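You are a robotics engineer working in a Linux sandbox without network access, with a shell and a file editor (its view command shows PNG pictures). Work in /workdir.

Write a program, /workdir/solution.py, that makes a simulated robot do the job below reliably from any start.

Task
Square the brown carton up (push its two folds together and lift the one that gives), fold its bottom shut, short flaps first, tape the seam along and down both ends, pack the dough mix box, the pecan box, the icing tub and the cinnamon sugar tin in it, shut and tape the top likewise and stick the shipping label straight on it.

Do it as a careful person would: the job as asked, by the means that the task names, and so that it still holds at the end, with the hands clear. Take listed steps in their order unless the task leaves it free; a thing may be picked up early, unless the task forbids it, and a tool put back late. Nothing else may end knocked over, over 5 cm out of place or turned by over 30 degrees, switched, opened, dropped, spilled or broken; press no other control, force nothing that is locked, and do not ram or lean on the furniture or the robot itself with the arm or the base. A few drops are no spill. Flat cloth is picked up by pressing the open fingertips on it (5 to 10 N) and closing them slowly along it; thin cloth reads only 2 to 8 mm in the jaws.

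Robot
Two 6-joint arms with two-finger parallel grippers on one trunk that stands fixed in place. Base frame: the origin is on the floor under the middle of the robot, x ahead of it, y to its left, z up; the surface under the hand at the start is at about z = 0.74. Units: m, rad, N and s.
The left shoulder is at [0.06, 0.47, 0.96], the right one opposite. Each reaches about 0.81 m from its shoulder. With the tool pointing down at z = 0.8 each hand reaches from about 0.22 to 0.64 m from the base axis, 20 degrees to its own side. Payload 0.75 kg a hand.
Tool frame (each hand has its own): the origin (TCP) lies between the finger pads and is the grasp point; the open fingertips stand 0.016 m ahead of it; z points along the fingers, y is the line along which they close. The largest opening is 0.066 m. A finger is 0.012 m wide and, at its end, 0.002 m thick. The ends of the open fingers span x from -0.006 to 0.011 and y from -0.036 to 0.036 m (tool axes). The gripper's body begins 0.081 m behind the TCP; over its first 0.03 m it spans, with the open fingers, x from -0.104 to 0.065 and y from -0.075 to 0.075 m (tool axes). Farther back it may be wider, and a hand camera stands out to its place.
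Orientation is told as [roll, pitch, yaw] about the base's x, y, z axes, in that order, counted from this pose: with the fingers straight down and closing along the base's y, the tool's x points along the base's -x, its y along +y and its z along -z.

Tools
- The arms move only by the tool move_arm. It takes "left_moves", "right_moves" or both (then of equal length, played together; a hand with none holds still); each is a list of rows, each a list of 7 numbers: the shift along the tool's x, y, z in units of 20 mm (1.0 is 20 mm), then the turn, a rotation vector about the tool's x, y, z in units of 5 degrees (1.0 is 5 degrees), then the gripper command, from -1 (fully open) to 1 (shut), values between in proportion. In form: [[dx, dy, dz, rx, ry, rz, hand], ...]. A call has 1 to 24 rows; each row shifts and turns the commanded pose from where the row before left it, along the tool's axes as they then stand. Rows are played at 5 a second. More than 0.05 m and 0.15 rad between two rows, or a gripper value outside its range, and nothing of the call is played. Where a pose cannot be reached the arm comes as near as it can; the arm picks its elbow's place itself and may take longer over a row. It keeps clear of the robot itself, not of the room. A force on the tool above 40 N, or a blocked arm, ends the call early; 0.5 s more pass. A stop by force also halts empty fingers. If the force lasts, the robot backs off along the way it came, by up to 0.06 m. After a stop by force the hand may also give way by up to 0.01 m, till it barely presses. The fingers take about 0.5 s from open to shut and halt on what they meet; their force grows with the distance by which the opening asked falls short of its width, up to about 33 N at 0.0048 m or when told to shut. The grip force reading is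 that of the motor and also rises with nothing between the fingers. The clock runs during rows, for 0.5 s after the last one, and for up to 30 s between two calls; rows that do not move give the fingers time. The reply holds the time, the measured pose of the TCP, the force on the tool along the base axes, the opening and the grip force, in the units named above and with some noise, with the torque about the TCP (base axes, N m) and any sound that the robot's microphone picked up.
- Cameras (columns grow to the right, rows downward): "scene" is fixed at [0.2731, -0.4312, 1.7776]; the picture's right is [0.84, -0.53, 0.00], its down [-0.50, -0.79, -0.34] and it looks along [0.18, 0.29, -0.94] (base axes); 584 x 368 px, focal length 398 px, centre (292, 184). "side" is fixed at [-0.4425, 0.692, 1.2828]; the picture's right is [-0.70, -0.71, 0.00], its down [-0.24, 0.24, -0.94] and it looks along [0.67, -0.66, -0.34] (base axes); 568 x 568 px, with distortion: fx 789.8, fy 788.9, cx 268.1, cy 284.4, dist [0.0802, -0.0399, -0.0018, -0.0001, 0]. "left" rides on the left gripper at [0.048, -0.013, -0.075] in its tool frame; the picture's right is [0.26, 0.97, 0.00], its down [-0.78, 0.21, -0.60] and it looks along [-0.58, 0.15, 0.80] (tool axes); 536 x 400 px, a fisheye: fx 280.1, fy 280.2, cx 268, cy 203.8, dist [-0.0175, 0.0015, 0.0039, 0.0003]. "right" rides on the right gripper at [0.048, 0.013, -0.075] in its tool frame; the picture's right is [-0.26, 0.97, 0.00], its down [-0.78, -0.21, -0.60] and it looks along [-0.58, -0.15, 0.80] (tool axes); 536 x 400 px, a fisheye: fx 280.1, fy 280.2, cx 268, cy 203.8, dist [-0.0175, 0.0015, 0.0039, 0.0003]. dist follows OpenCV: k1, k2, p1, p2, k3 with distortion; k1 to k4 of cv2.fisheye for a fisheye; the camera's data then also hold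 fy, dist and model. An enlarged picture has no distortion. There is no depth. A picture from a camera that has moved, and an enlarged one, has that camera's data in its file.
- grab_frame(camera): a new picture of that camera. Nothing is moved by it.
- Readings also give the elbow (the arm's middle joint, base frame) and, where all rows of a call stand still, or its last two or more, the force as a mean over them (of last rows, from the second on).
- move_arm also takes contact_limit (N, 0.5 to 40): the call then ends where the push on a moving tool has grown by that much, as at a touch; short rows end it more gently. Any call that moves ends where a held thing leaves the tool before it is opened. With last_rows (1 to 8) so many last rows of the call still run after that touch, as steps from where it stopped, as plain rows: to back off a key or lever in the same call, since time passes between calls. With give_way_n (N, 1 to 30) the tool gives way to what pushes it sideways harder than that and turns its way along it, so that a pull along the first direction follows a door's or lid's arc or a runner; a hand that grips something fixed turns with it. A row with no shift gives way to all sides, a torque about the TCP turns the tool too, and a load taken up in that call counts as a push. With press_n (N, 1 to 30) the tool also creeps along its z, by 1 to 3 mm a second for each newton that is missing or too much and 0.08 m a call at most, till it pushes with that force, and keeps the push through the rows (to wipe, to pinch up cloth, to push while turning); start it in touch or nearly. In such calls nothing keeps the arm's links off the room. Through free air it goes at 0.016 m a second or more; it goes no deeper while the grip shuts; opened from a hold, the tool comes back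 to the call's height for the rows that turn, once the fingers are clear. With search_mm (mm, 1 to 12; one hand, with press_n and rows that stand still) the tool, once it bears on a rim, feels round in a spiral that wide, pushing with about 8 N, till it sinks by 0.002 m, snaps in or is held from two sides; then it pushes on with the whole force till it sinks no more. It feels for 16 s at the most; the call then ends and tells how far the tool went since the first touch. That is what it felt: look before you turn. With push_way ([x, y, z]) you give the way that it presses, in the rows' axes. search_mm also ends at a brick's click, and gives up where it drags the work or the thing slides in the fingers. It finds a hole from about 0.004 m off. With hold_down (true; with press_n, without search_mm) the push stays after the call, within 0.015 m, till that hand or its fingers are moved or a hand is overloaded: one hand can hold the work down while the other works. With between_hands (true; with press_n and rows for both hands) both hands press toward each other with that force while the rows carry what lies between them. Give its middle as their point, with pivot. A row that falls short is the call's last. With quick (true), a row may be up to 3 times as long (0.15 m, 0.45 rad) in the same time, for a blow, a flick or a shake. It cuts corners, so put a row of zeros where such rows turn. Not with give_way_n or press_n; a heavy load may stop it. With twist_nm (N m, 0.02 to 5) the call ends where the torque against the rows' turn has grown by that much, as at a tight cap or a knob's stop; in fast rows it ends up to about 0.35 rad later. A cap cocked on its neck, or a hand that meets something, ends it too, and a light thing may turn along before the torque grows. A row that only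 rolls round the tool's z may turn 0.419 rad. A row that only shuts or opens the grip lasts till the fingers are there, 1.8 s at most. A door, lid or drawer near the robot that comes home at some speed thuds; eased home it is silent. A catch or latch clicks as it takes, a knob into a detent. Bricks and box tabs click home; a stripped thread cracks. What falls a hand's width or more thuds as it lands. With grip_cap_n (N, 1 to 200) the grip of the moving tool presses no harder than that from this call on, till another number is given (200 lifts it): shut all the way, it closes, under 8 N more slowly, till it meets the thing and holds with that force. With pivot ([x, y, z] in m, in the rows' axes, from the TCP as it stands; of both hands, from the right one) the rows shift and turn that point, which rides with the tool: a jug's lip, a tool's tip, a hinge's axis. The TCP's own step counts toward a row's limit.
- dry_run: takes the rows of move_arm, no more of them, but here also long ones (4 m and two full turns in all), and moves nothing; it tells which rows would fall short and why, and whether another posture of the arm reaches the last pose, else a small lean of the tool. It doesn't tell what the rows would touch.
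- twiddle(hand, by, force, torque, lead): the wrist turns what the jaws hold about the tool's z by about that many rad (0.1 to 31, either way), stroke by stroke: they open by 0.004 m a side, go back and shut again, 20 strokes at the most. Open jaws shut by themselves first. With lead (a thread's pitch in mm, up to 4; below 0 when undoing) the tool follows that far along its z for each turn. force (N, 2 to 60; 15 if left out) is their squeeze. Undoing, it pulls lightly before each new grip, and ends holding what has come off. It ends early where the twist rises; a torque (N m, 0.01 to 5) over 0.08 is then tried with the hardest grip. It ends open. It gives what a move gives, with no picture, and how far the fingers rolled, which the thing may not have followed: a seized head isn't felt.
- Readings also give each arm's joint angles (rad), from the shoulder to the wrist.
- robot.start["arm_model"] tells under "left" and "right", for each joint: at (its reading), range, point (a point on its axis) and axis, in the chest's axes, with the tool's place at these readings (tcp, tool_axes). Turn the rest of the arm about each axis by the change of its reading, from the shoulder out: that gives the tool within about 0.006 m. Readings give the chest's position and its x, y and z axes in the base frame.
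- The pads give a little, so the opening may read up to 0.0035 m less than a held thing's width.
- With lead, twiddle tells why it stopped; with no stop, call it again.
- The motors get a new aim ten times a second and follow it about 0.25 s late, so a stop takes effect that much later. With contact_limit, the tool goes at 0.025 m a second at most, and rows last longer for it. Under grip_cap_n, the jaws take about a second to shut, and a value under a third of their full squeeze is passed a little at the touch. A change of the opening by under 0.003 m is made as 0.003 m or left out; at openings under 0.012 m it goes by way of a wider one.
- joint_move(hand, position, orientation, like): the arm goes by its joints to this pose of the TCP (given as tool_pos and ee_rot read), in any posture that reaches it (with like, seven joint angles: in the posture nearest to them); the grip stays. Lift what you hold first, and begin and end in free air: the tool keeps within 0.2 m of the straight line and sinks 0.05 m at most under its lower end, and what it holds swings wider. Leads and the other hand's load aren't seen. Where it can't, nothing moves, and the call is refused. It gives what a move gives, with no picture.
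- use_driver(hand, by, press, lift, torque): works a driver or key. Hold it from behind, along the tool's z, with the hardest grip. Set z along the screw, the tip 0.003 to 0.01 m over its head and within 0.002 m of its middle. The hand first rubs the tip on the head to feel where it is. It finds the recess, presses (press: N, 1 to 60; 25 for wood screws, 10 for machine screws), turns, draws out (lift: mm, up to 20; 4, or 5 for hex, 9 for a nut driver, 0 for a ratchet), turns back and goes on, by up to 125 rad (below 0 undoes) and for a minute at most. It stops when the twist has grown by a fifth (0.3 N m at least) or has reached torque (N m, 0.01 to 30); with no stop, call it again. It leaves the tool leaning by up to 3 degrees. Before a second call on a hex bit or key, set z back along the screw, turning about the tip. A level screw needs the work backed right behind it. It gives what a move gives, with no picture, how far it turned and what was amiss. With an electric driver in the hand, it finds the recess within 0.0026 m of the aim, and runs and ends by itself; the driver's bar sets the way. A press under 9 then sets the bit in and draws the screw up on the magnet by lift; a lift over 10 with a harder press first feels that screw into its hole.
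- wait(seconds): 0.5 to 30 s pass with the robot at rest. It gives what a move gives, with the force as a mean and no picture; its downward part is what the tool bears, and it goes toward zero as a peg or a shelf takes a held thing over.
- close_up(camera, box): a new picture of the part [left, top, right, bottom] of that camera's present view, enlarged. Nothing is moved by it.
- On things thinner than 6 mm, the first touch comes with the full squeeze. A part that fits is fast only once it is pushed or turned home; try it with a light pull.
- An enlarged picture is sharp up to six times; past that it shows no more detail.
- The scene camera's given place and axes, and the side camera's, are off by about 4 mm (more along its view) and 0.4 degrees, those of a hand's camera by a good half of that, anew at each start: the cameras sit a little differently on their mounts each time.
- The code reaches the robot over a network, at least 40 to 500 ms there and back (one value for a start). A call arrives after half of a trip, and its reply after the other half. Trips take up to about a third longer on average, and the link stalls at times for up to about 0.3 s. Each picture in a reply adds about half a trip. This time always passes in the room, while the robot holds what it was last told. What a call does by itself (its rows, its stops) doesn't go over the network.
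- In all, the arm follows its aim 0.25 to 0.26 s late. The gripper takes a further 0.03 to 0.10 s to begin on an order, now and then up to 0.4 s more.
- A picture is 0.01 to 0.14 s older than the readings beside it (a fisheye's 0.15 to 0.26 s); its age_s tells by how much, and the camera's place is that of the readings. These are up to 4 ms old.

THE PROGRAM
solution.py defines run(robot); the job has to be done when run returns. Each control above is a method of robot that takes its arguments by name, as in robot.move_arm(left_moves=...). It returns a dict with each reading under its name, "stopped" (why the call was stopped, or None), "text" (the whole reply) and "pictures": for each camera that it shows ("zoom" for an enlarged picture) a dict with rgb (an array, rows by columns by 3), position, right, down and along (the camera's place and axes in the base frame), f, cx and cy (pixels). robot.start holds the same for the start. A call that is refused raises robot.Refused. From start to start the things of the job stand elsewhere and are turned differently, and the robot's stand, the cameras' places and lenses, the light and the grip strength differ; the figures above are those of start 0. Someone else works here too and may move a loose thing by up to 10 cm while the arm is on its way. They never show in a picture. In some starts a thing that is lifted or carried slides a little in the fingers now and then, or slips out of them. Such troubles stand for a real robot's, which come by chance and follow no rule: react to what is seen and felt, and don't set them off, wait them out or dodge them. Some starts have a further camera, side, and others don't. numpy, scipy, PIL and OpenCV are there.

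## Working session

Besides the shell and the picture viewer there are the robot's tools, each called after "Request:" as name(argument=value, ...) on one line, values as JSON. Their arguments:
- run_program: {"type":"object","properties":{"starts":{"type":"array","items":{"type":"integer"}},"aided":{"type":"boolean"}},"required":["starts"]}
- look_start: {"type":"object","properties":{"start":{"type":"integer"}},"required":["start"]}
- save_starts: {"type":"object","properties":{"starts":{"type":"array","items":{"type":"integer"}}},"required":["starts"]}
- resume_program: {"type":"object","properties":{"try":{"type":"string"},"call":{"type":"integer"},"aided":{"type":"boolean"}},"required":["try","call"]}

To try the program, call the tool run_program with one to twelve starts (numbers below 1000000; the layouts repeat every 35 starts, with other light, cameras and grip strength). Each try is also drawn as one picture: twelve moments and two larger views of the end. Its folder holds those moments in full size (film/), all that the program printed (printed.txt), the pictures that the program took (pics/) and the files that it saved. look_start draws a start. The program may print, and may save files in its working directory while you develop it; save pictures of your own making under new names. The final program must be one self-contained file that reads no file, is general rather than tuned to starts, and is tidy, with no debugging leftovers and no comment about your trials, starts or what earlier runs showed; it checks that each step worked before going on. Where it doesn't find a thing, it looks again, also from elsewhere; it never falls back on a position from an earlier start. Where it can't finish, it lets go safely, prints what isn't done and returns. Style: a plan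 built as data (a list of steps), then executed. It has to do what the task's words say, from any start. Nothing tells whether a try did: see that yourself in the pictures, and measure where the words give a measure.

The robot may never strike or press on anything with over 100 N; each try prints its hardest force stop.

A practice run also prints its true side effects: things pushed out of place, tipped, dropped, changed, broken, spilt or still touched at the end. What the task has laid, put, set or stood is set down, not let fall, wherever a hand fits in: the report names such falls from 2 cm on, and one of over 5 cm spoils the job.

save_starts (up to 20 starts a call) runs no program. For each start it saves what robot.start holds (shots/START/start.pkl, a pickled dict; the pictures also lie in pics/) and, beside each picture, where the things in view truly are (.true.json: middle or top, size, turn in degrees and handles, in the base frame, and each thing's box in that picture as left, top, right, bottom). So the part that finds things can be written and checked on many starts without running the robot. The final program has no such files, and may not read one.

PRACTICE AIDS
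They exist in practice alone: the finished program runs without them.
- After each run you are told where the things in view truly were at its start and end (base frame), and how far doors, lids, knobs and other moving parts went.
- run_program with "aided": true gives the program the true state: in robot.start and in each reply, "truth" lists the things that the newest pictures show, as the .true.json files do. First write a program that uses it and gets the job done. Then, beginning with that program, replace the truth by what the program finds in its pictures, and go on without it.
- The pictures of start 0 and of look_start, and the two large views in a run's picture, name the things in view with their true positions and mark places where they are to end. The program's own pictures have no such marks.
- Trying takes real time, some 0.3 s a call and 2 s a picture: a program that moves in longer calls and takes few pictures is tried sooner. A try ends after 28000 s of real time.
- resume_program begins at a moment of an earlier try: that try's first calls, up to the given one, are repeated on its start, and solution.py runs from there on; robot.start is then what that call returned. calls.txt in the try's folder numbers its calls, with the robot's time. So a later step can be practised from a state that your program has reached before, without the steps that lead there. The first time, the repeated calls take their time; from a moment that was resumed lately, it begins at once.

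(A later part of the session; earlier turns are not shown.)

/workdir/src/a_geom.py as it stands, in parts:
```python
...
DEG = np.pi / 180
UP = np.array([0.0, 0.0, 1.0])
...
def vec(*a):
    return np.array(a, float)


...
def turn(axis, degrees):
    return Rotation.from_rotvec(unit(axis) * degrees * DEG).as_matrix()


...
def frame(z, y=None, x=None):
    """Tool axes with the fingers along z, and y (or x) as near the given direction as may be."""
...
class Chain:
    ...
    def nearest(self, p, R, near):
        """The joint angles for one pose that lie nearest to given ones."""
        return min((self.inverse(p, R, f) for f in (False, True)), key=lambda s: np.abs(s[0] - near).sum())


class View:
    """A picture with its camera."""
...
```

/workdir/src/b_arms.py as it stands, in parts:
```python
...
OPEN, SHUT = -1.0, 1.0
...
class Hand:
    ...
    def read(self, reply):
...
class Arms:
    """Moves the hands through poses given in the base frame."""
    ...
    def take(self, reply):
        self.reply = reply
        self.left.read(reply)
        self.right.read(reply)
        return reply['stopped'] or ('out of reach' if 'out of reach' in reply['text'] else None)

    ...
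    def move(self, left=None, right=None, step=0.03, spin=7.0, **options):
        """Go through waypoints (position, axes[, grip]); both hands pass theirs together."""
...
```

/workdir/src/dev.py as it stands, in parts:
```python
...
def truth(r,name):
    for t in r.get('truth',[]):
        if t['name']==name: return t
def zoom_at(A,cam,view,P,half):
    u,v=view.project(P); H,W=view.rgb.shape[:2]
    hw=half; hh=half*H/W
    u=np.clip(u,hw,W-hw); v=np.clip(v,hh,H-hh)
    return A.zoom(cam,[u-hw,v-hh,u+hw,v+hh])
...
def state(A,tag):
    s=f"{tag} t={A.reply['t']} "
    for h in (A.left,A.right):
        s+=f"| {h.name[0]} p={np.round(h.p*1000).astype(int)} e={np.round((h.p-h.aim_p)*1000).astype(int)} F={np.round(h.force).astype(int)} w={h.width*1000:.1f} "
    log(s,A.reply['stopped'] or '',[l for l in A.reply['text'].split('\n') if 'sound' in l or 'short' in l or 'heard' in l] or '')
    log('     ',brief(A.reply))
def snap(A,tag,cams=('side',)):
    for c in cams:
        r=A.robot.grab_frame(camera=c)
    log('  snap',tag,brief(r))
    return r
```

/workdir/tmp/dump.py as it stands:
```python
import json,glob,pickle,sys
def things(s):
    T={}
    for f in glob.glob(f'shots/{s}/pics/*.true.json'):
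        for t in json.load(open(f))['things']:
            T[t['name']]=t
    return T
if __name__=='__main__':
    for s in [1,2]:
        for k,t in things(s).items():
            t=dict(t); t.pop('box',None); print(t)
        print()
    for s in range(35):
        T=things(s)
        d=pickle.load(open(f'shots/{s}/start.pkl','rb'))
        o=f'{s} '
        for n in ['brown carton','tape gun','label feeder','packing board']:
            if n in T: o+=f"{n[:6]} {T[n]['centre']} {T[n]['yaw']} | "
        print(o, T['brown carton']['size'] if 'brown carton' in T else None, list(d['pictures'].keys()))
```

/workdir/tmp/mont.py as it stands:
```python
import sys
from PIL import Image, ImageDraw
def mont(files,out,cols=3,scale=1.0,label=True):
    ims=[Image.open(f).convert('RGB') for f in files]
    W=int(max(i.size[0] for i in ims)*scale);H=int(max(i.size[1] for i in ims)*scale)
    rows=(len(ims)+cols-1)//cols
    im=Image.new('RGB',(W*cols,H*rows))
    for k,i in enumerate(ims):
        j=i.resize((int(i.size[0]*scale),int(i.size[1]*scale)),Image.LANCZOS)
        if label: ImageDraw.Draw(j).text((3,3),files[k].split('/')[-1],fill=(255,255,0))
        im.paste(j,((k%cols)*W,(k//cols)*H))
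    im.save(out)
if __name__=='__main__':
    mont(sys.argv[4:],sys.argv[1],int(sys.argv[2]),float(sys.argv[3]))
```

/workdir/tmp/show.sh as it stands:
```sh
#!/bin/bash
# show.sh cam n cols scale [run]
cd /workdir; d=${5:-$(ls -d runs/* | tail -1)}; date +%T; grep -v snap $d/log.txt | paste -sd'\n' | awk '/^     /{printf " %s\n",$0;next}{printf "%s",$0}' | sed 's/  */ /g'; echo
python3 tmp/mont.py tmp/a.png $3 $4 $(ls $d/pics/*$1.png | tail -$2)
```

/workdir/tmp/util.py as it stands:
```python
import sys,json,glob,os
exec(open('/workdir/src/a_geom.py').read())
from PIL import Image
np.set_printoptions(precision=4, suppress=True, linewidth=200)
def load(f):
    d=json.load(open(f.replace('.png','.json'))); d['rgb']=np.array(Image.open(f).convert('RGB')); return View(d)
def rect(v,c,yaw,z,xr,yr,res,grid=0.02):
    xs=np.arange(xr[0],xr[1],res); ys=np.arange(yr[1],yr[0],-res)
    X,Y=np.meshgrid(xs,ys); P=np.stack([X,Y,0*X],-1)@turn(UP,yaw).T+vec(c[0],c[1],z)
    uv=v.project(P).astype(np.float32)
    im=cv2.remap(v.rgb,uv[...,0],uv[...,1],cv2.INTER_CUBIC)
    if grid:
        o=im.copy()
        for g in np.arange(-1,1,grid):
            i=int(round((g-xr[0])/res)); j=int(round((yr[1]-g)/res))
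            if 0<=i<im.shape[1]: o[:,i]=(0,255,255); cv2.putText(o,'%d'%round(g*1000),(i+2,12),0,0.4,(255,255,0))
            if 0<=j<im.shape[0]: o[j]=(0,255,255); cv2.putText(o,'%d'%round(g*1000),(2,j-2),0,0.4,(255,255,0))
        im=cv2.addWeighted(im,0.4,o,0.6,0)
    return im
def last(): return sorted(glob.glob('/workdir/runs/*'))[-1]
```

View /workdir/tmp/a.png

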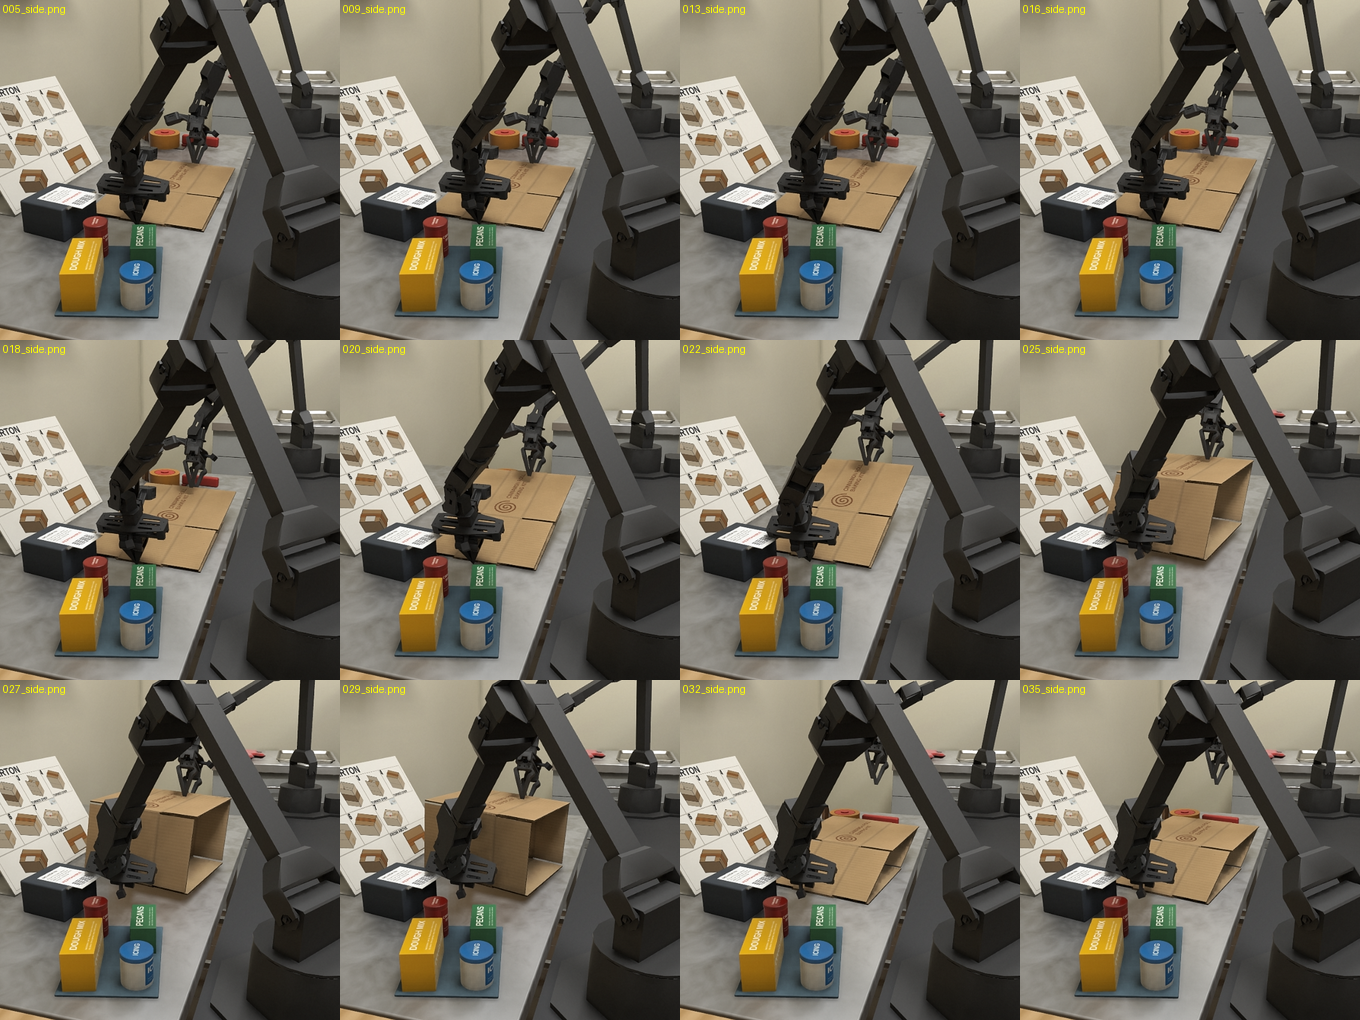

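```bash
cd /workdir && cat > tmp/lay.py <<'E'
exec(open('tmp/util.py').read()); exec(open('tmp/dump.py').read().split('if __name__')[0])
S=300
def px(p): return (int((0.55-p[1])*S),int((0.8-p[0])*S))
def box(im,c,sz,yaw,col,t=-1):
    R=turn(UP,yaw); pts=[px(vec(*c[:2],0)+R@vec(a*sz[0]/2,b*sz[1]/2,0)) for a,b in((1,1),(1,-1),(-1,-1),(-1,1))]
    if t<0: cv2.fillPoly(im,[np.array(pts)],col)
    else: cv2.polylines(im,[np.array(pts)],True,col,t)
ims=[]
for s in range(35):
    T=things(s); im=np.full((int(0.7*S),int(1.35*S),3),240,np.uint8)
    for sy in (0.47,-0.47): cv2.circle(im,px((0.06,sy)),int(0.606*S),(180,180,180))
    cv2.line(im,px((0.17,1)),px((0.17,-1)),(0,0,0))
    t=T.get('brown carton')
    o=f'{s:2d} '
    if t:
        c=np.array(t['centre']); u=turn(UP,t['yaw'])@vec(-1,0,0)
        box(im,c-0.085*u,(0.41,0.281),t['yaw'],(190,150,90)); 
        Aa=c+0.12*u; C=c-0.29*u
        o+=f"A {Aa[:2].round(2)} dL {np.hypot(Aa[0]-.06,Aa[1]-.47):.2f} C {C[:2].round(2)} dR {np.hypot(C[0]-.06,C[1]+.47):.2f} yaw {t['yaw']+90:4.0f}"
    for n,col in (('packing board',(120,150,190)),('label feeder',(40,40,40)),('dough mix box',(230,200,0)),('pecan box',(0,150,0)),('icing tub',(0,0,255)),('cinnamon sugar tin',(200,0,0)),('tape gun',(255,100,0)),('shipping label',(255,255,255))):
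        if n in T: box(im,T[n]['centre'],T[n]['size'],T[n]['yaw'],col)
    cv2.putText(im,str(s),(4,16),0,0.6,(0,0,0),2); im[:,-1]=0; im[-1]=0
    ims.append(im); print(o)
ims.append(0*im)
Image.fromarray(np.vstack([np.hstack(ims[i:i+4]) for i in range(0,36,4)])).save('tmp/lay.png')
E
python3 tmp/lay.py
```

```text
 0 A [ 0.46 -0.12] dL 0.71 C [ 0.46 -0.52] dR 0.40 yaw    0
 1 A [ 0.38 -0.02] dL 0.59 C [ 0.36 -0.43] dR 0.31 yaw   -2
 2 A [ 0.46 -0.06] dL 0.67 C [ 0.46 -0.48] dR 0.40 yaw    0
 3 A [0.45 0.04] dL 0.59 C [ 0.46 -0.37] dR 0.41 yaw    1
 4 A [0.44 0.11] dL 0.52 C [ 0.43 -0.3 ] dR 0.41 yaw   -1
 5 A [ 0.53 -0.01] dL 0.67 C [ 0.44 -0.41] dR 0.39 yaw  -12
 6 A [0.41 0.08] dL 0.52 C [ 0.41 -0.32] dR 0.38 yaw    0
 7 A [ 0.54 -0.04] dL 0.70 C [ 0.46 -0.44] dR 0.40 yaw  -11
 8 A [ 0.5  -0.08] dL 0.70 C [ 0.4  -0.48] dR 0.34 yaw  -14
 9 A [ 0.46 -0.03] dL 0.64 C [ 0.5  -0.44] dR 0.44 yaw    5
10 
11 A [ 0.41 -0.02] dL 0.60 C [ 0.41 -0.42] dR 0.35 yaw    0
12 A [ 0.48 -0.05] dL 0.67 C [ 0.38 -0.45] dR 0.32 yaw  -15
13 A [ 0.42 -0.03] dL 0.62 C [ 0.51 -0.43] dR 0.45 yaw   13
14 A [ 0.34 -0.11] dL 0.65 C [ 0.46 -0.51] dR 0.40 yaw   17
15 A [ 0.41 -0.06] dL 0.64 C [ 0.41 -0.48] dR 0.35 yaw    0
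16 A [0.41 0.04] dL 0.55 C [ 0.48 -0.36] dR 0.43 yaw    9
17 A [0.46 0.03] dL 0.59 C [ 0.46 -0.38] dR 0.41 yaw    0
18 A [ 0.46 -0.15] dL 0.73 C [ 0.42 -0.55] dR 0.37 yaw   -5
19 
20 A [ 0.42 -0.06] dL 0.64 C [ 0.46 -0.47] dR 0.40 yaw    5
21 A [0.35 0.06] dL 0.50 C [ 0.43 -0.34] dR 0.39 yaw   11
22 A [ 0.38 -0.1 ] dL 0.65 C [ 0.53 -0.48] dR 0.47 yaw   22
23 
24 A [0.39 0.11] dL 0.49 C [ 0.37 -0.3 ] dR 0.36 yaw   -2
25 A [ 0.43 -0.04] dL 0.63 C [ 0.34 -0.44] dR 0.28 yaw  -13
26 A [0.48 0.01] dL 0.62 C [ 0.43 -0.4 ] dR 0.37 yaw   -8
27 A [0.51 0.08] dL 0.59 C [ 0.51 -0.32] dR 0.47 yaw    0
28 A [ 0.45 -0.05] dL 0.65 C [ 0.38 -0.45] dR 0.32 yaw  -10
29 A [ 0.49 -0.06] dL 0.68 C [ 0.44 -0.47] dR 0.38 yaw   -6
30 
31 A [ 0.45 -0.11] dL 0.70 C [ 0.6  -0.49] dR 0.54 yaw   22
32 A [ 0.35 -0.08] dL 0.62 C [ 0.38 -0.49] dR 0.32 yaw    5
33 
34 A [ 0.45 -0.1 ] dL 0.69 C [ 0.49 -0.51] dR 0.43 yaw    5
```

View /workdir/tmp/lay.png

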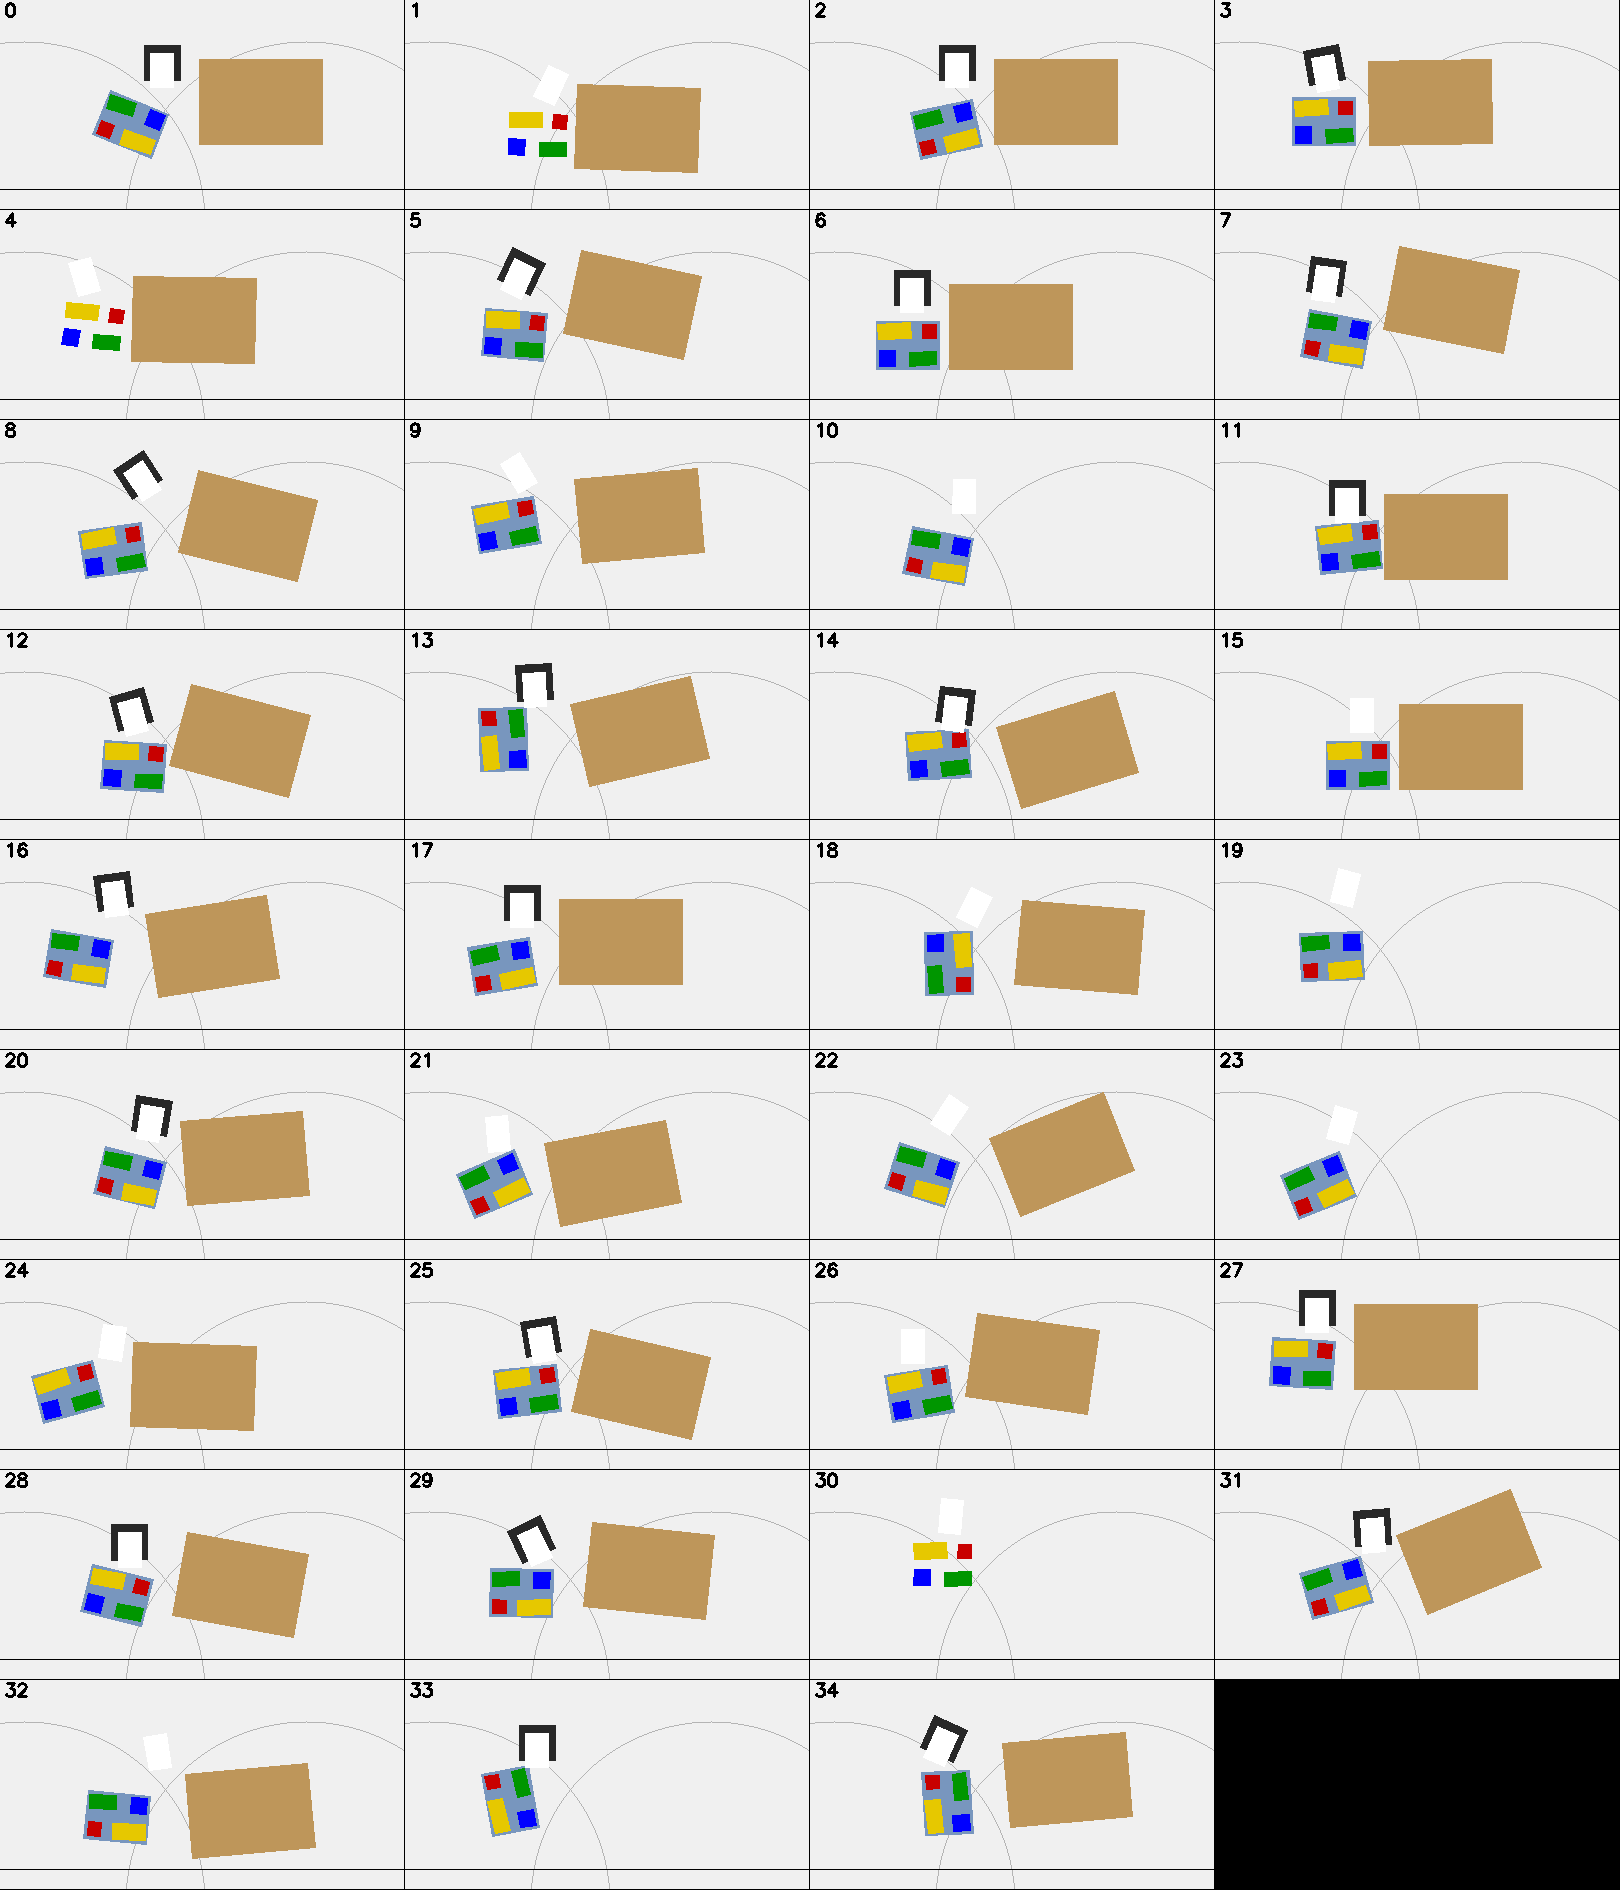

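```bash
cd /workdir && cat >> src/dev.py <<'E'
def carton(r):
    t=truth(r,'brown carton'); c=np.array(t['centre'])
    u=turn(UP,t['yaw'])@vec(-1,0,0)
    w=truth(r,'brown carton left wall') or truth(r,'brown carton right wall')
    return c,u,np.cross(u,UP),(w['now'] if w else None)
E
cat > src/exp7.py <<'E'
def run(robot):
    A=Arms(robot); L,R=A.left,A.right
    c,u,v,_=carton(robot.start); c[2]=0.74
    def P(a,b,w): return c+a*u+b*v+w*UP
    def lt(p,T):
        Rt=frame(-UP*np.cos(T*DEG)-u*np.sin(T*DEG),x=u); return (p-Rt@vec(0.004,0,0.016),Rt,OPEN)
    def rt(p,T):
        Rt=frame(-UP*np.cos(T*DEG)+u*np.sin(T*DEG),y=u); return (p-Rt@vec(0.004,-0.033,0.016),Rt,OPEN)
    A.move(left=lt(P(0.135,0,0.2),25),right=rt(P(-0.305,0,0.2),27))
    A.move(left=lt(P(0.135,0,0.03),25),right=rt(P(-0.305,0,0.03),27))
    A.move(left=lt(P(0.135,0,-0.004),25),right=rt(P(-0.305,0,-0.004),27),step=0.01); state(A,'down')
    A.move(left=lt(P(0.112,0,-0.002),25),right=rt(P(-0.280,0,0.0),27),step=0.005); state(A,'push')
    for g,T,s in ((4,25,0.02),(8,25,0.03),(15,25,0.04),(25,25,0.04),(40,25,0.04),(55,30,0.04),(65,30,0.04)):
        A.move(left=lt(P(0.112-s,0,0.002),T),right=rt(P(-0.11-0.17*np.cos(g*DEG)-0.01,0,0.17*np.sin(g*DEG)-0.005),27),step=0.008); state(A,'g%d'%g)
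        snap(A,'g%d'%g)
    c,u,v,g0=carton(A.reply); c[2]=0.74
    def top(g,press):
        s=0.17-0.030/np.sin(g*DEG)
        return rt(P(-0.122-s*np.cos(g*DEG),0,s*np.sin(g*DEG)-press),27)
    A.move(right=top(g0,0.012),step=0.008); state(A,'press'); snap(A,'')
    A.move(left=[lt(P(0.16,0,0.05),30),lt(P(0.25,0,0.25),30)]); state(A,'left off'); snap(A,'')
    for g in (75,90,100,110,120,130,140):
        A.move(right=top(g,0.015),step=0.008); state(A,'o%d'%g); snap(A,'')
    A.move(right=top(110,0.0),step=0.008); state(A,'b110'); snap(A,'')
    A.move(right=top(90,0.0),step=0.008); state(A,'b90'); snap(A,'')
    A.move(right=top(70,-0.02),step=0.008); state(A,'b70'); snap(A,'')
    A.move(right=top(70,-0.08),step=0.008); state(A,'up'); snap(A,'')
    A.take(robot.wait(seconds=10)); state(A,'waited')
E
cat src/a_geom.py src/b_arms.py src/dev.py src/exp7.py > solution.py
```

```text
(no output)
```

Request:
run_program(starts=[24], aided=true)

```text
start 24: the program ran to its end; ended at 53 s after 45 calls; force stops 3, the hardest at 40 N; side effects: kit board was pushed out of place; kit label is still touched; picture: runs/014_start24/film.png
truly, at the start (base frame, m): brown carton middle [0.382, -0.01, 0.742], turned -92.0 degrees; dough mix box middle [0.395, 0.377, 0.779], turned -72.0 degrees; brown carton inside top [0.332, -0.008, 0.828], turned -92.0 degrees; pecan box middle [0.33, 0.262, 0.771], turned -72.0 degrees; icing tub middle [0.302, 0.378, 0.774], turned -75.0 degrees; cinnamon sugar tin middle [0.424, 0.265, 0.78], turned -75.0 degrees; shipping label middle [0.524, 0.175, 0.815], turned -99.0 degrees; brown carton left wall middle [0.383, 0.026, 0.749], turned to 2.0 degrees (shut 90.0, open 0.0); brown carton left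 bottom flap middle [0.288, 0.029, 0.749], turned to 0.0 degrees (shut 90.0, open 0.0); brown carton front bottom flap middle [0.283, -0.006, 0.742], turned to 0.0 degrees (shut 90.0, open 0.0); packing board middle [0.361, 0.323, 0.742], turned -75.0 degrees; brown carton back wall middle [0.375, -0.179, 0.752], turned to 178.0 degrees (shut 90.0, open 0.0); brown carton back bottom flap middle [0.277, -0.176, 0.752], turned to 0.0 degrees (shut 90.0, open 0.0); brown carton left top flap middle [0.478, 0.022, 0.749], turned to 0.0 degrees (shut 90.0, open 0.0); brown carton front top flap middle [0.481, -0.013, 0.742], turned to 0.0 degrees (shut 90.0, open 0.0); brown carton back top flap middle [0.474, -0.183, 0.752], turned to 0.0 degrees (shut 90.0, open 0.0)
truly, at the end (base frame, m): brown carton middle [0.381, 0.106, 0.742], turned -90.0 degrees; dough mix box middle [0.419, 0.427, 0.779], turned -77.0 degrees; brown carton inside top [0.332, 0.106, 0.829], turned -90.0 degrees; pecan box middle [0.345, 0.318, 0.771], turned -77.0 degrees; icing tub middle [0.326, 0.436, 0.774], turned -80.0 degrees; cinnamon sugar tin middle [0.439, 0.314, 0.78], turned -80.0 degrees; shipping label middle [0.513, 0.294, 1.005], turned 48.0 degrees; brown carton back wall middle [0.382, -0.064, 0.752], turned to 178.0 degrees (shut 90.0, open 0.0); brown carton back top flap middle [0.481, -0.063, 0.751], turned to 0.4 degrees (shut 90.0, open 0.0); brown carton right bottom flap middle [0.288, -0.099, 0.745], turned to -0.1 degrees (shut 90.0, open 0.0); brown carton back bottom flap middle [0.284, -0.064, 0.751], turned to 0.5 degrees (shut 90.0, open 0.0); brown carton left wall middle [0.381, 0.141, 0.749], turned to 2.0 degrees (shut 90.0, open 0.0); brown carton left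 top flap middle [0.476, 0.142, 0.749], turned to -0.9 degrees (shut 90.0, open 0.0); label feeder middle [0.582, 0.287, 0.777], turned -99.0 degrees; packing board middle [0.382, 0.378, 0.742], turned -80.0 degrees; brown carton left bottom flap middle [0.286, 0.141, 0.749], turned to -0.1 degrees (shut 90.0, open 0.0)
truly, parts that move: brown carton left wall turns from 90 (shut) to 0 (open) degrees: 2 at the start, 2 to 2 on the way, 2 at the end; brown carton left bottom flap turns from 90 (shut) to 0 (open) degrees: 0 at the start, -0.6 to 0 on the way, -0.1 at the end; brown carton front bottom flap turns from 90 (shut) to 0 (open) degrees: 0 at the start, -0.7 to 0.6 on the way, 0.6 at the end; brown carton back wall turns from 90 (shut) to 0 (open) degrees: 178 at the start, 178 to 178 on the way, 178 at the end; brown carton back bottom flap turns from 90 (shut) to 0 (open) degrees: 0 at the start, 0 to 0.5 on the way, 0.5 at the end; brown carton left top flap turns from 90 (shut) to 0 (open) degrees: 0 at the start, -0.9 to 1.8 on the way, -0.9 at the end; brown carton front top flap turns from 90 (shut) to 0 (open) degrees: 0 at the start, -1.6 to 1 on the way, 1 at the end; brown carton back top flap turns from 90 (shut) to 0 (open) degrees: 0 at the start, 0 to 0.4 on the way, 0.4 at the end
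```

```bash
cd /workdir && tmp/show.sh side 20 5 0.5
```

```text
13:14:31
down t=6.5 | l p=[387 129 755] e=[0 1 3] F=[-4 6 7] w=65.9 | r p=[ 379 -290 774] e=[3 3 8] F=[-3 -4 14] w=65.9 BOX[0.382, -0.01, 0.742] yaw-92.0 tilt0 Kbf=0 Ktf=0 Kw=178 fbf=0 ftf=0 lbf=0 ltf=0 lw=2
push t=8.3 | l p=[389 112 755] e=[3 7 1] F=[-7 8 5] w=65.9 | r p=[ 383 -282 774] e=[ 6 -15 4] F=[-11 -16 18] w=65.9 BOX[0.379, -0.018, 0.742] yaw-91.0 tilt0 Kbf=0 Ktf=0 Kw=178 fbf=0 ftf=0 lbf=0 ltf=0 lw=2
g4 t=9.5 | l p=[398 110 755] e=[13 24 -4] F=[-13 20 8] w=65.6 | r p=[ 382 -283 773] e=[ 6 -5 -3] F=[ 7 -4 -5] w=65.9 BOX[0.384, -0.019, 0.743] yaw-92.0 tilt0 Kbf=0 Ktf=0 Kw=178 fbf=0.1 ftf=0 lbf=0 ltf=0 lw=2
g8 t=10.8 | l p=[399 105 756] e=[0 0 0] F=[-4 2 5] w=64.5 | r p=[ 386 -289 782] e=[0 0 0] F=[ 0 -1 3] w=65.9 stopped in row 2 (left hand): the force on the tool passed its limit at 40 N (the readings are from after the stop); the commanded pose is now the measured one BOX[0.386, -0.024, 0.746] yaw-91.0 tilt1 Kbf=0 Ktf=0 Kw=178 fbf=0.1 ftf=0 lbf=0 ltf=0 lw=2
g15 t=12.7 | l p=[406 99 755] e=[21 34 -3] F=[-10 25 11] w=65.9 | r p=[ 383 -292 797] e=[ 6 -20 -12] F=[ 4 -10 -8] w=65.9 BOX[0.389, -0.029, 0.75] yaw-93.0 tilt3 Kbf=0 Ktf=0 Kw=178 fbf=0.1 ftf=0 lbf=0 ltf=0 lw=2
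g25 t=14.1 | l p=[407 98 755] e=[22 33 -3] F=[-8 24 11] w=65.9 | r p=[ 384 -291 822] e=[ 7 -29 -14] F=[ -1 -16 -8] w=66.2 BOX[0.39, -0.029, 0.757] yaw-93.0 tilt7 Kbf=0 Ktf=0 Kw=178 fbf=0.1 ftf=0 lbf=0 ltf=0 lw=2
g40 t=16.0 | l p=[402 89 755] e=[17 24 -3] F=[-4 14 3] w=65.9 | r p=[ 383 -254 864] e=[ 5 -16 -10] F=[-1 -9 -4] w=65.9 BOX[0.389, -0.034, 0.782] yaw-91.0 tilt19 Kbf=0 Ktf=0 Kw=178 fbf=0.1 ftf=0.5 lbf=0 ltf=-0.1 lw=2
g55 t=17.9 | l p=[401 83 755] e=[16 16 -3] F=[8 4 2] w=65.9 | r p=[ 388 -223 897] e=[ 9 -18 -7] F=[ -1 -11 0] w=65.9 BOX[0.392, -0.034, 0.798] yaw-90.0 tilt28 Kbf=0 Ktf=0 Kw=178 fbf=0.1 ftf=0.6 lbf=0 ltf=-0.3 lw=2
g65 t=19.3 | l p=[402 85 755] e=[17 18 -3] F=[5 6 4] w=65.9 | r p=[ 398 -212 914] e=[ 18 -33 -4] F=[ -8 -23 6] w=66.2 BOX[0.395, -0.029, 0.804] yaw-89.0 tilt31 Kbf=0 Ktf=0 Kw=178 fbf=0.1 ftf=0.5 lbf=0 ltf=-0.3 lw=2
press t=21.1 | l p=[413 96 756] e=[29 30 -2] F=[-5 5 3] w=65.9 | r p=[ 419 -203 913] e=[0 0 0] F=[10 6 -3] w=65.9 stopped in row 6 (right hand): the force on the tool passed its limit at 40 N (the readings are from after the stop); the commanded pose is now the measured one BOX[0.409, -0.017, 0.803] yaw-87.0 tilt31 Kbf=0 Ktf=0 Kw=178 fbf=0.1 ftf=0.5 lbf=0 ltf=-0.3 lw=2
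left off t=23.9 | l p=[405 248 998] e=[15 23 -7] F=[ 1 -1 -6] w=65.9 | r p=[ 418 -203 912] e=[-1 0 -1] F=[ 8 4 -2] w=65.9 BOX[0.408, 0.004, 0.796] yaw-89.0 tilt27 Kbf=0 Ktf=0 Kw=178 fbf=0.1 ftf=0.5 ltf=-0.1 lw=2
o75 t=26.0 | l p=[405 248 999] e=[15 23 -7] F=[ 0 -1 -6] w=65.9 | r p=[ 406 -178 894] e=[ 5 -14 5] F=[-13 -14 6] w=65.9 BOX[0.4, 0.017, 0.796] yaw-94.0 tilt27 Kbf=0 Ktf=0 Kw=178 fbf=0.1 ftf=-1.1 lbf=0 ltf=1.4 lw=2
o90 t=27.6 | l p=[ 406 248 1000] e=[15 23 -6] F=[ 2 -1 -5] w=65.9 | r p=[ 412 -150 900] e=[ 11 -21 5] F=[-13 -18 6] w=65.9 BOX[0.408, 0.041, 0.799] yaw-96.0 tilt29 Kbf=0 Ktf=0 Kw=178 fbf=0.1 ftf=-1.2 lbf=0 ltf=1.6 lw=2
o100 t=29.1 | l p=[ 406 248 1000] e=[15 23 -6] F=[ 1 0 -5] w=65.9 | r p=[ 417 -130 898] e=[ 16 -26 7] F=[-14 -22 8] w=65.9 BOX[0.414, 0.062, 0.799] yaw-96.0 tilt29 Kbf=0 Ktf=0 Kw=178 fbf=0.1 ftf=-1.1 lbf=0 ltf=1.5 lw=2
o110 t=30.6 | l p=[ 406 248 1001] e=[15 23 -5] F=[ 1 -1 -5] w=65.9 | r p=[ 422 -109 894] e=[ 22 -27 10] F=[-14 -25 11] w=66.2 BOX[0.42, 0.085, 0.798] yaw-97.0 tilt28 Kbf=0 Ktf=0 Kw=178 fbf=-0.1 ftf=-1.2 lbf=-0.2 ltf=1.5 lw=2
o120 t=31.8 | l p=[ 406 248 1001] e=[15 23 -5] F=[ 3 -1 -5] w=65.9 | r p=[426 -88 888] e=[ 27 -27 16] F=[-13 -25 14] w=66.2 BOX[0.426, 0.108, 0.796] yaw-97.0 tilt27 Kbf=0 Ktf=0 Kw=178 fbf=-0.7 ftf=-1.4 lbf=-0.4 ltf=1.7 lw=2
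o130 t=33.1 | l p=[ 406 248 1001] e=[15 23 -4] F=[ 3 -1 -4] w=65.9 | r p=[429 -68 881] e=[ 29 -24 26] F=[-13 -26 18] w=66.2 BOX[0.43, 0.13, 0.793] yaw-98.0 tilt25 Kbf=0 Ktf=0 Kw=178 fbf=-0.6 ftf=-1.6 lbf=-0.5 ltf=1.8 lw=2
o140 t=34.1 | l p=[ 406 248 1002] e=[15 23 -4] F=[1 1 0] w=65.9 | r p=[429 -62 878] e=[0 0 0] F=[10 11 -2] w=66.2 stopped in row 2 (right hand): the force on the tool passed its limit at 40 N (the readings are from after the stop); the commanded pose is now the measured one BOX[0.432, 0.138, 0.793] yaw-98.0 tilt25 Kbf=0 Ktf=0 Kw=178 fbf=-0.4 ftf=-1.6 lbf=-0.6 ltf=1.6 lw=2
b110 t=36.0 | l p=[ 406 248 1002] e=[15 23 -4] F=[ 1 -1 1] w=65.9 | r p=[403 -88 897] e=[ 3 -6 -2] F=[11 10 -4] w=65.9 BOX[0.387, 0.106, 0.799] yaw-92.0 tilt28 Kbf=0 Ktf=0 Kw=178 fbf=0.6 ftf=-1.5 lbf=-0.6 ltf=1.6 lw=2
b90 t=38.3 | l p=[ 406 248 1002] e=[15 23 -4] F=[1 0 0] w=65.9 | r p=[ 402 -133 906] e=[ 1 -4 -3] F=[11 8 -3] w=65.9 BOX[0.381, 0.106, 0.785] yaw-90.0 tilt21 Kbf=0 Ktf=0 Kw=178 fbf=0.6 ftf=-1.1 lbf=-0.6 ltf=1.4 lw=2
b70 t=40.4 | l p=[ 406 248 1002] e=[15 23 -4] F=[1 0 0] w=65.9 | r p=[ 404 -180 918] e=[ 3 -4 0] F=[10 7 -3] w=65.9 BOX[0.381, 0.106, 0.742] yaw-90.0 tilt0 Kbf=0.5 Ktf=0.4 Kw=178 ftf=1 lbf=-0.1 ltf=-0.9 lw=2
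up t=42.6 | l p=[ 406 248 1001] e=[15 23 -4] F=[ 0 -1 1] w=65.9 | r p=[ 400 -182 973] e=[-2 -6 -6] F=[ 0 1 -8] w=65.9 BOX[0.381, 0.106, 0.742] yaw-90.0 tilt0 Kbf=0.5 Ktf=0.4 Kw=178 ftf=1 lbf=-0.1 ltf=-0.9 lw=2
waited t=53.3 | l p=[ 406 248 1001] e=[15 23 -4] F=[ 1 -1 0] w=65.9 | r p=[ 401 -182 977] e=[-1 -6 -2] F=[ 2 2 -4] w=65.9 BOX[0.381, 0.106, 0.742] yaw-90.0 tilt0 Kbf=0.5 Ktf=0.4 Kw=178 ftf=1 lbf=-0.1 ltf=-0.9 lw=2
```

View /workdir/tmp/a.png

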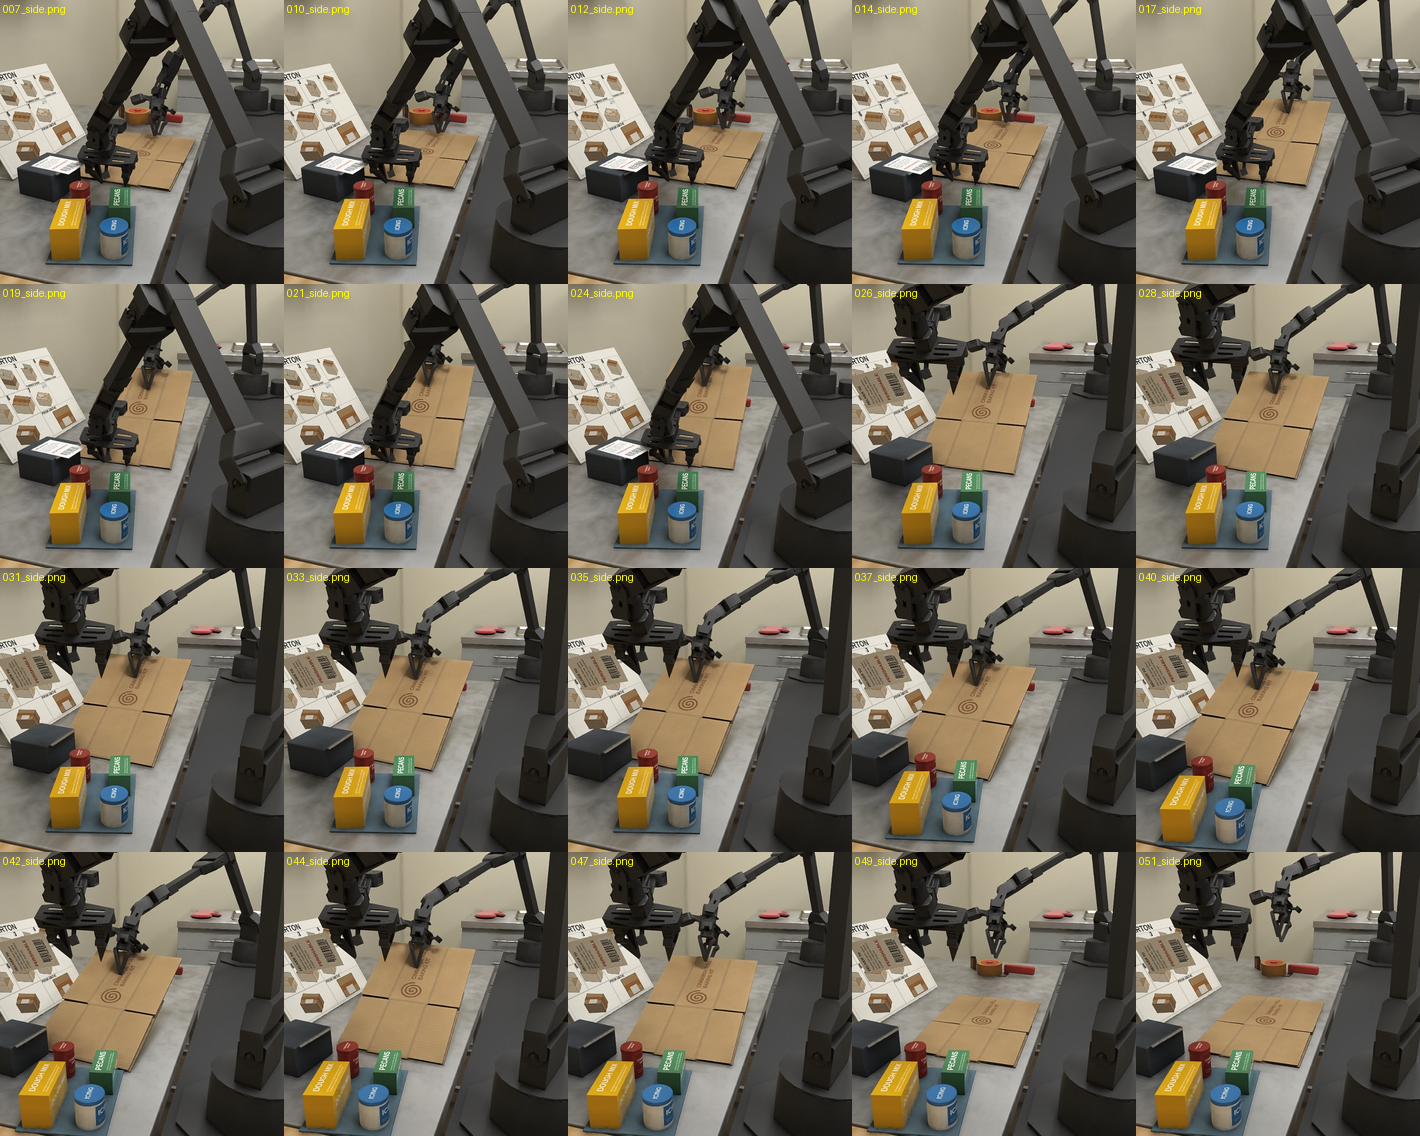

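```bash
cd /workdir && cat >> src/dev.py <<'E'
import pickle
REC=[]
_take=Arms.take
def take(self,reply):
    r=_take(self,reply)
    if not r:
        for h in (self.left,self.right):
            REC.append(dict(n=h.name,q=h.q,cmd=h.chain.nearest(h.aim_p,h.aim_R,h.q)[0],F=h.force,T=np.array(reply[h.name+'_ft_torque'])))
        pickle.dump(REC,open('rec.pkl','wb'))
    return r
Arms.take=take
E
cat > src/exp8.py <<'E'
def run(robot):
    A=Arms(robot); L,R=A.left,A.right
    side=View(robot.start['pictures']['side'])
    c,u,v,_=carton(robot.start); c[2]=0.74
    def P(a,b,w): return c+a*u+b*v+w*UP
    def lt(p,T):
        Rt=frame(-UP*np.cos(T*DEG)-u*np.sin(T*DEG),x=u); return (p-Rt@vec(0.004,0,0.016),Rt,SHUT)
    def rt(p,T):
        Rt=frame(-UP*np.cos(T*DEG)+u*np.sin(T*DEG),y=u); return (p-Rt@vec(0.004,0,0.016),Rt,SHUT)
    A.move(left=lt(P(0.135,-0.02,0.2),20),right=rt(P(-0.305,-0.02,0.2),-5))
    A.move(left=lt(P(0.135,-0.02,0.03),20),right=rt(P(-0.305,-0.02,0.03),-5))
    A.move(left=lt(P(0.135,-0.02,-0.004),20),right=rt(P(-0.305,-0.02,-0.004),-5),step=0.01); state(A,'down')
    zoom_at(A,'side',side,P(0.12,-0.02,0.01),45)
    A.move(left=lt(P(0.112,-0.025,0.001),20),right=rt(P(-0.280,-0.025,0.002),-5),step=0.005); state(A,'push')
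    A.move(left=lt(P(0.092,-0.045,0.001),20),right=rt(P(-0.262,-0.03,0.010),-5),step=0.005); state(A,'push')
    zoom_at(A,'side',side,P(0.12,-0.02,0.01),45); snap(A,'',('left','right','side'))
    for T in (-8,-11,-14,-17,-20,-23,-26,-29,-32):
        A.move(right=rt(P(-0.262,-0.03,0.018),T),spin=1); state(A,'T%d'%T)
        if carton(A.reply)[3]>4: break
    snap(A,'',('left','right','side'))
    for g,T,s in ((25,20,0.0),(40,20,0.0),(55,25,0.0),(70,35,0.01),(80,42,0.02)):
        A.move(left=lt(P(0.112-s,-0.025,0.002),T),right=rt(P(-0.11-s-0.17*np.cos(g*DEG),-0.02,0.17*np.sin(g*DEG)-0.005),-15),step=0.008); state(A,'g%d'%g)
        snap(A,'g%d'%g)
E
cat src/a_geom.py src/b_arms.py src/dev.py src/exp8.py > solution.py
```

```text
(no output)
```

Request:
run_program(starts=[24], aided=true)

```text
start 24: the program ran to its end; ended at 30 s after 32 calls; force stops 0; side effects: none; picture: runs/015_start24/film.png
truly, at the start (base frame, m): brown carton middle [0.382, -0.01, 0.742], turned -92.0 degrees; dough mix box middle [0.395, 0.377, 0.779], turned -72.0 degrees; brown carton inside top [0.332, -0.008, 0.828], turned -92.0 degrees; pecan box middle [0.33, 0.262, 0.771], turned -72.0 degrees; icing tub middle [0.302, 0.378, 0.774], turned -75.0 degrees; cinnamon sugar tin middle [0.424, 0.265, 0.78], turned -75.0 degrees; shipping label middle [0.524, 0.175, 0.815], turned -99.0 degrees; brown carton left wall middle [0.383, 0.026, 0.749], turned to 2.0 degrees (shut 90.0, open 0.0); brown carton left bottom flap middle [0.288, 0.029, 0.749], turned to 0.0 degrees (shut 90.0, open 0.0); brown carton front bottom flap middle [0.283, -0.006, 0.742], turned to 0.0 degrees (shut 90.0, open 0.0); packing board middle [0.361, 0.323, 0.742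], turned -75.0 degrees; brown carton back wall middle [0.375, -0.179, 0.752], turned to 178.0 degrees (shut 90.0, open 0.0); brown carton back bottom flap middle [0.277, -0.176, 0.752], turned to 0.0 degrees (shut 90.0, open 0.0); brown carton left top flap middle [0.478, 0.022, 0.749], turned to 0.0 degrees (shut 90.0, open 0.0); brown carton front top flap middle [0.481, -0.013, 0.742], turned to 0.0 degrees (shut 90.0, open 0.0); brown carton back top flap middle [0.474, -0.183, 0.752], turned to 0.0 degrees (shut 90.0, open 0.0)
truly, at the end (base frame, m): brown carton middle [0.367, -0.04, 0.742], turned -85.0 degrees; dough mix box middle [0.395, 0.377, 0.779], turned -72.0 degrees; brown carton inside top [0.318, -0.044, 0.828], turned -85.0 degrees; pecan box middle [0.33, 0.262, 0.771], turned -72.0 degrees; icing tub middle [0.302, 0.378, 0.774], turned -75.0 degrees; cinnamon sugar tin middle [0.424, 0.265, 0.78], turned -75.0 degrees; shipping label middle [0.524, 0.175, 0.815], turned -99.0 degrees; brown carton left wall middle [0.364, -0.005, 0.749], turned to 2.0 degrees (shut 90.0, open 0.0); brown carton left top flap middle [0.458, 0.004, 0.749], turned to 0.0 degrees (shut 90.0, open 0.0); brown carton left bottom flap middle [0.269, -0.013, 0.749], turned to 0.1 degrees (shut 90.0, open 0.0); brown carton front top flap middle [0.465, -0.031, 0.742], turned to 0.2 degrees (shut 90.0, open 0.0); brown carton front bottom flap middle [0.268, -0.048, 0.742], turned to 0.0 degrees (shut 90.0, open 0.0); brown carton back wall middle [0.382, -0.209, 0.752], turned to 178.0 degrees (shut 90.0, open 0.0); brown carton back bottom flap middle [0.284, -0.218, 0.751], turned to 0.1 degrees (shut 90.0, open 0.0); label feeder middle [0.549, 0.171, 0.777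], turned -99.0 degrees; brown carton back top flap middle [0.481, -0.2, 0.752], turned to 0.1 degrees (shut 90.0, open 0.0)
truly, parts that move: brown carton left wall turns from 90 (shut) to 0 (open) degrees: 2 at the start, 2 to 2 on the way, 2 at the end; brown carton left bottom flap turns from 90 (shut) to 0 (open) degrees: 0 at the start, 0 to 0.1 on the way, 0.1 at the end; brown carton front bottom flap turns from 90 (shut) to 0 (open) degrees: 0 at the start, 0 to 0 on the way, 0 at the end; brown carton back wall turns from 90 (shut) to 0 (open) degrees: 178 at the start, 178 to 178 on the way, 178 at the end; brown carton back bottom flap turns from 90 (shut) to 0 (open) degrees: 0 at the start, 0 to 0.1 on the way, 0.1 at the end; brown carton left top flap turns from 90 (shut) to 0 (open) degrees: 0 at the start, 0 to 0 on the way, 0 at the end; brown carton front top flap turns from 90 (shut) to 0 (open) degrees: 0 at the start, 0 to 0.2 on the way, 0.2 at the end; brown carton back top flap turns from 90 (shut) to 0 (open) degrees: 0 at the start, 0 to 0.1 on the way, 0.1 at the end
```

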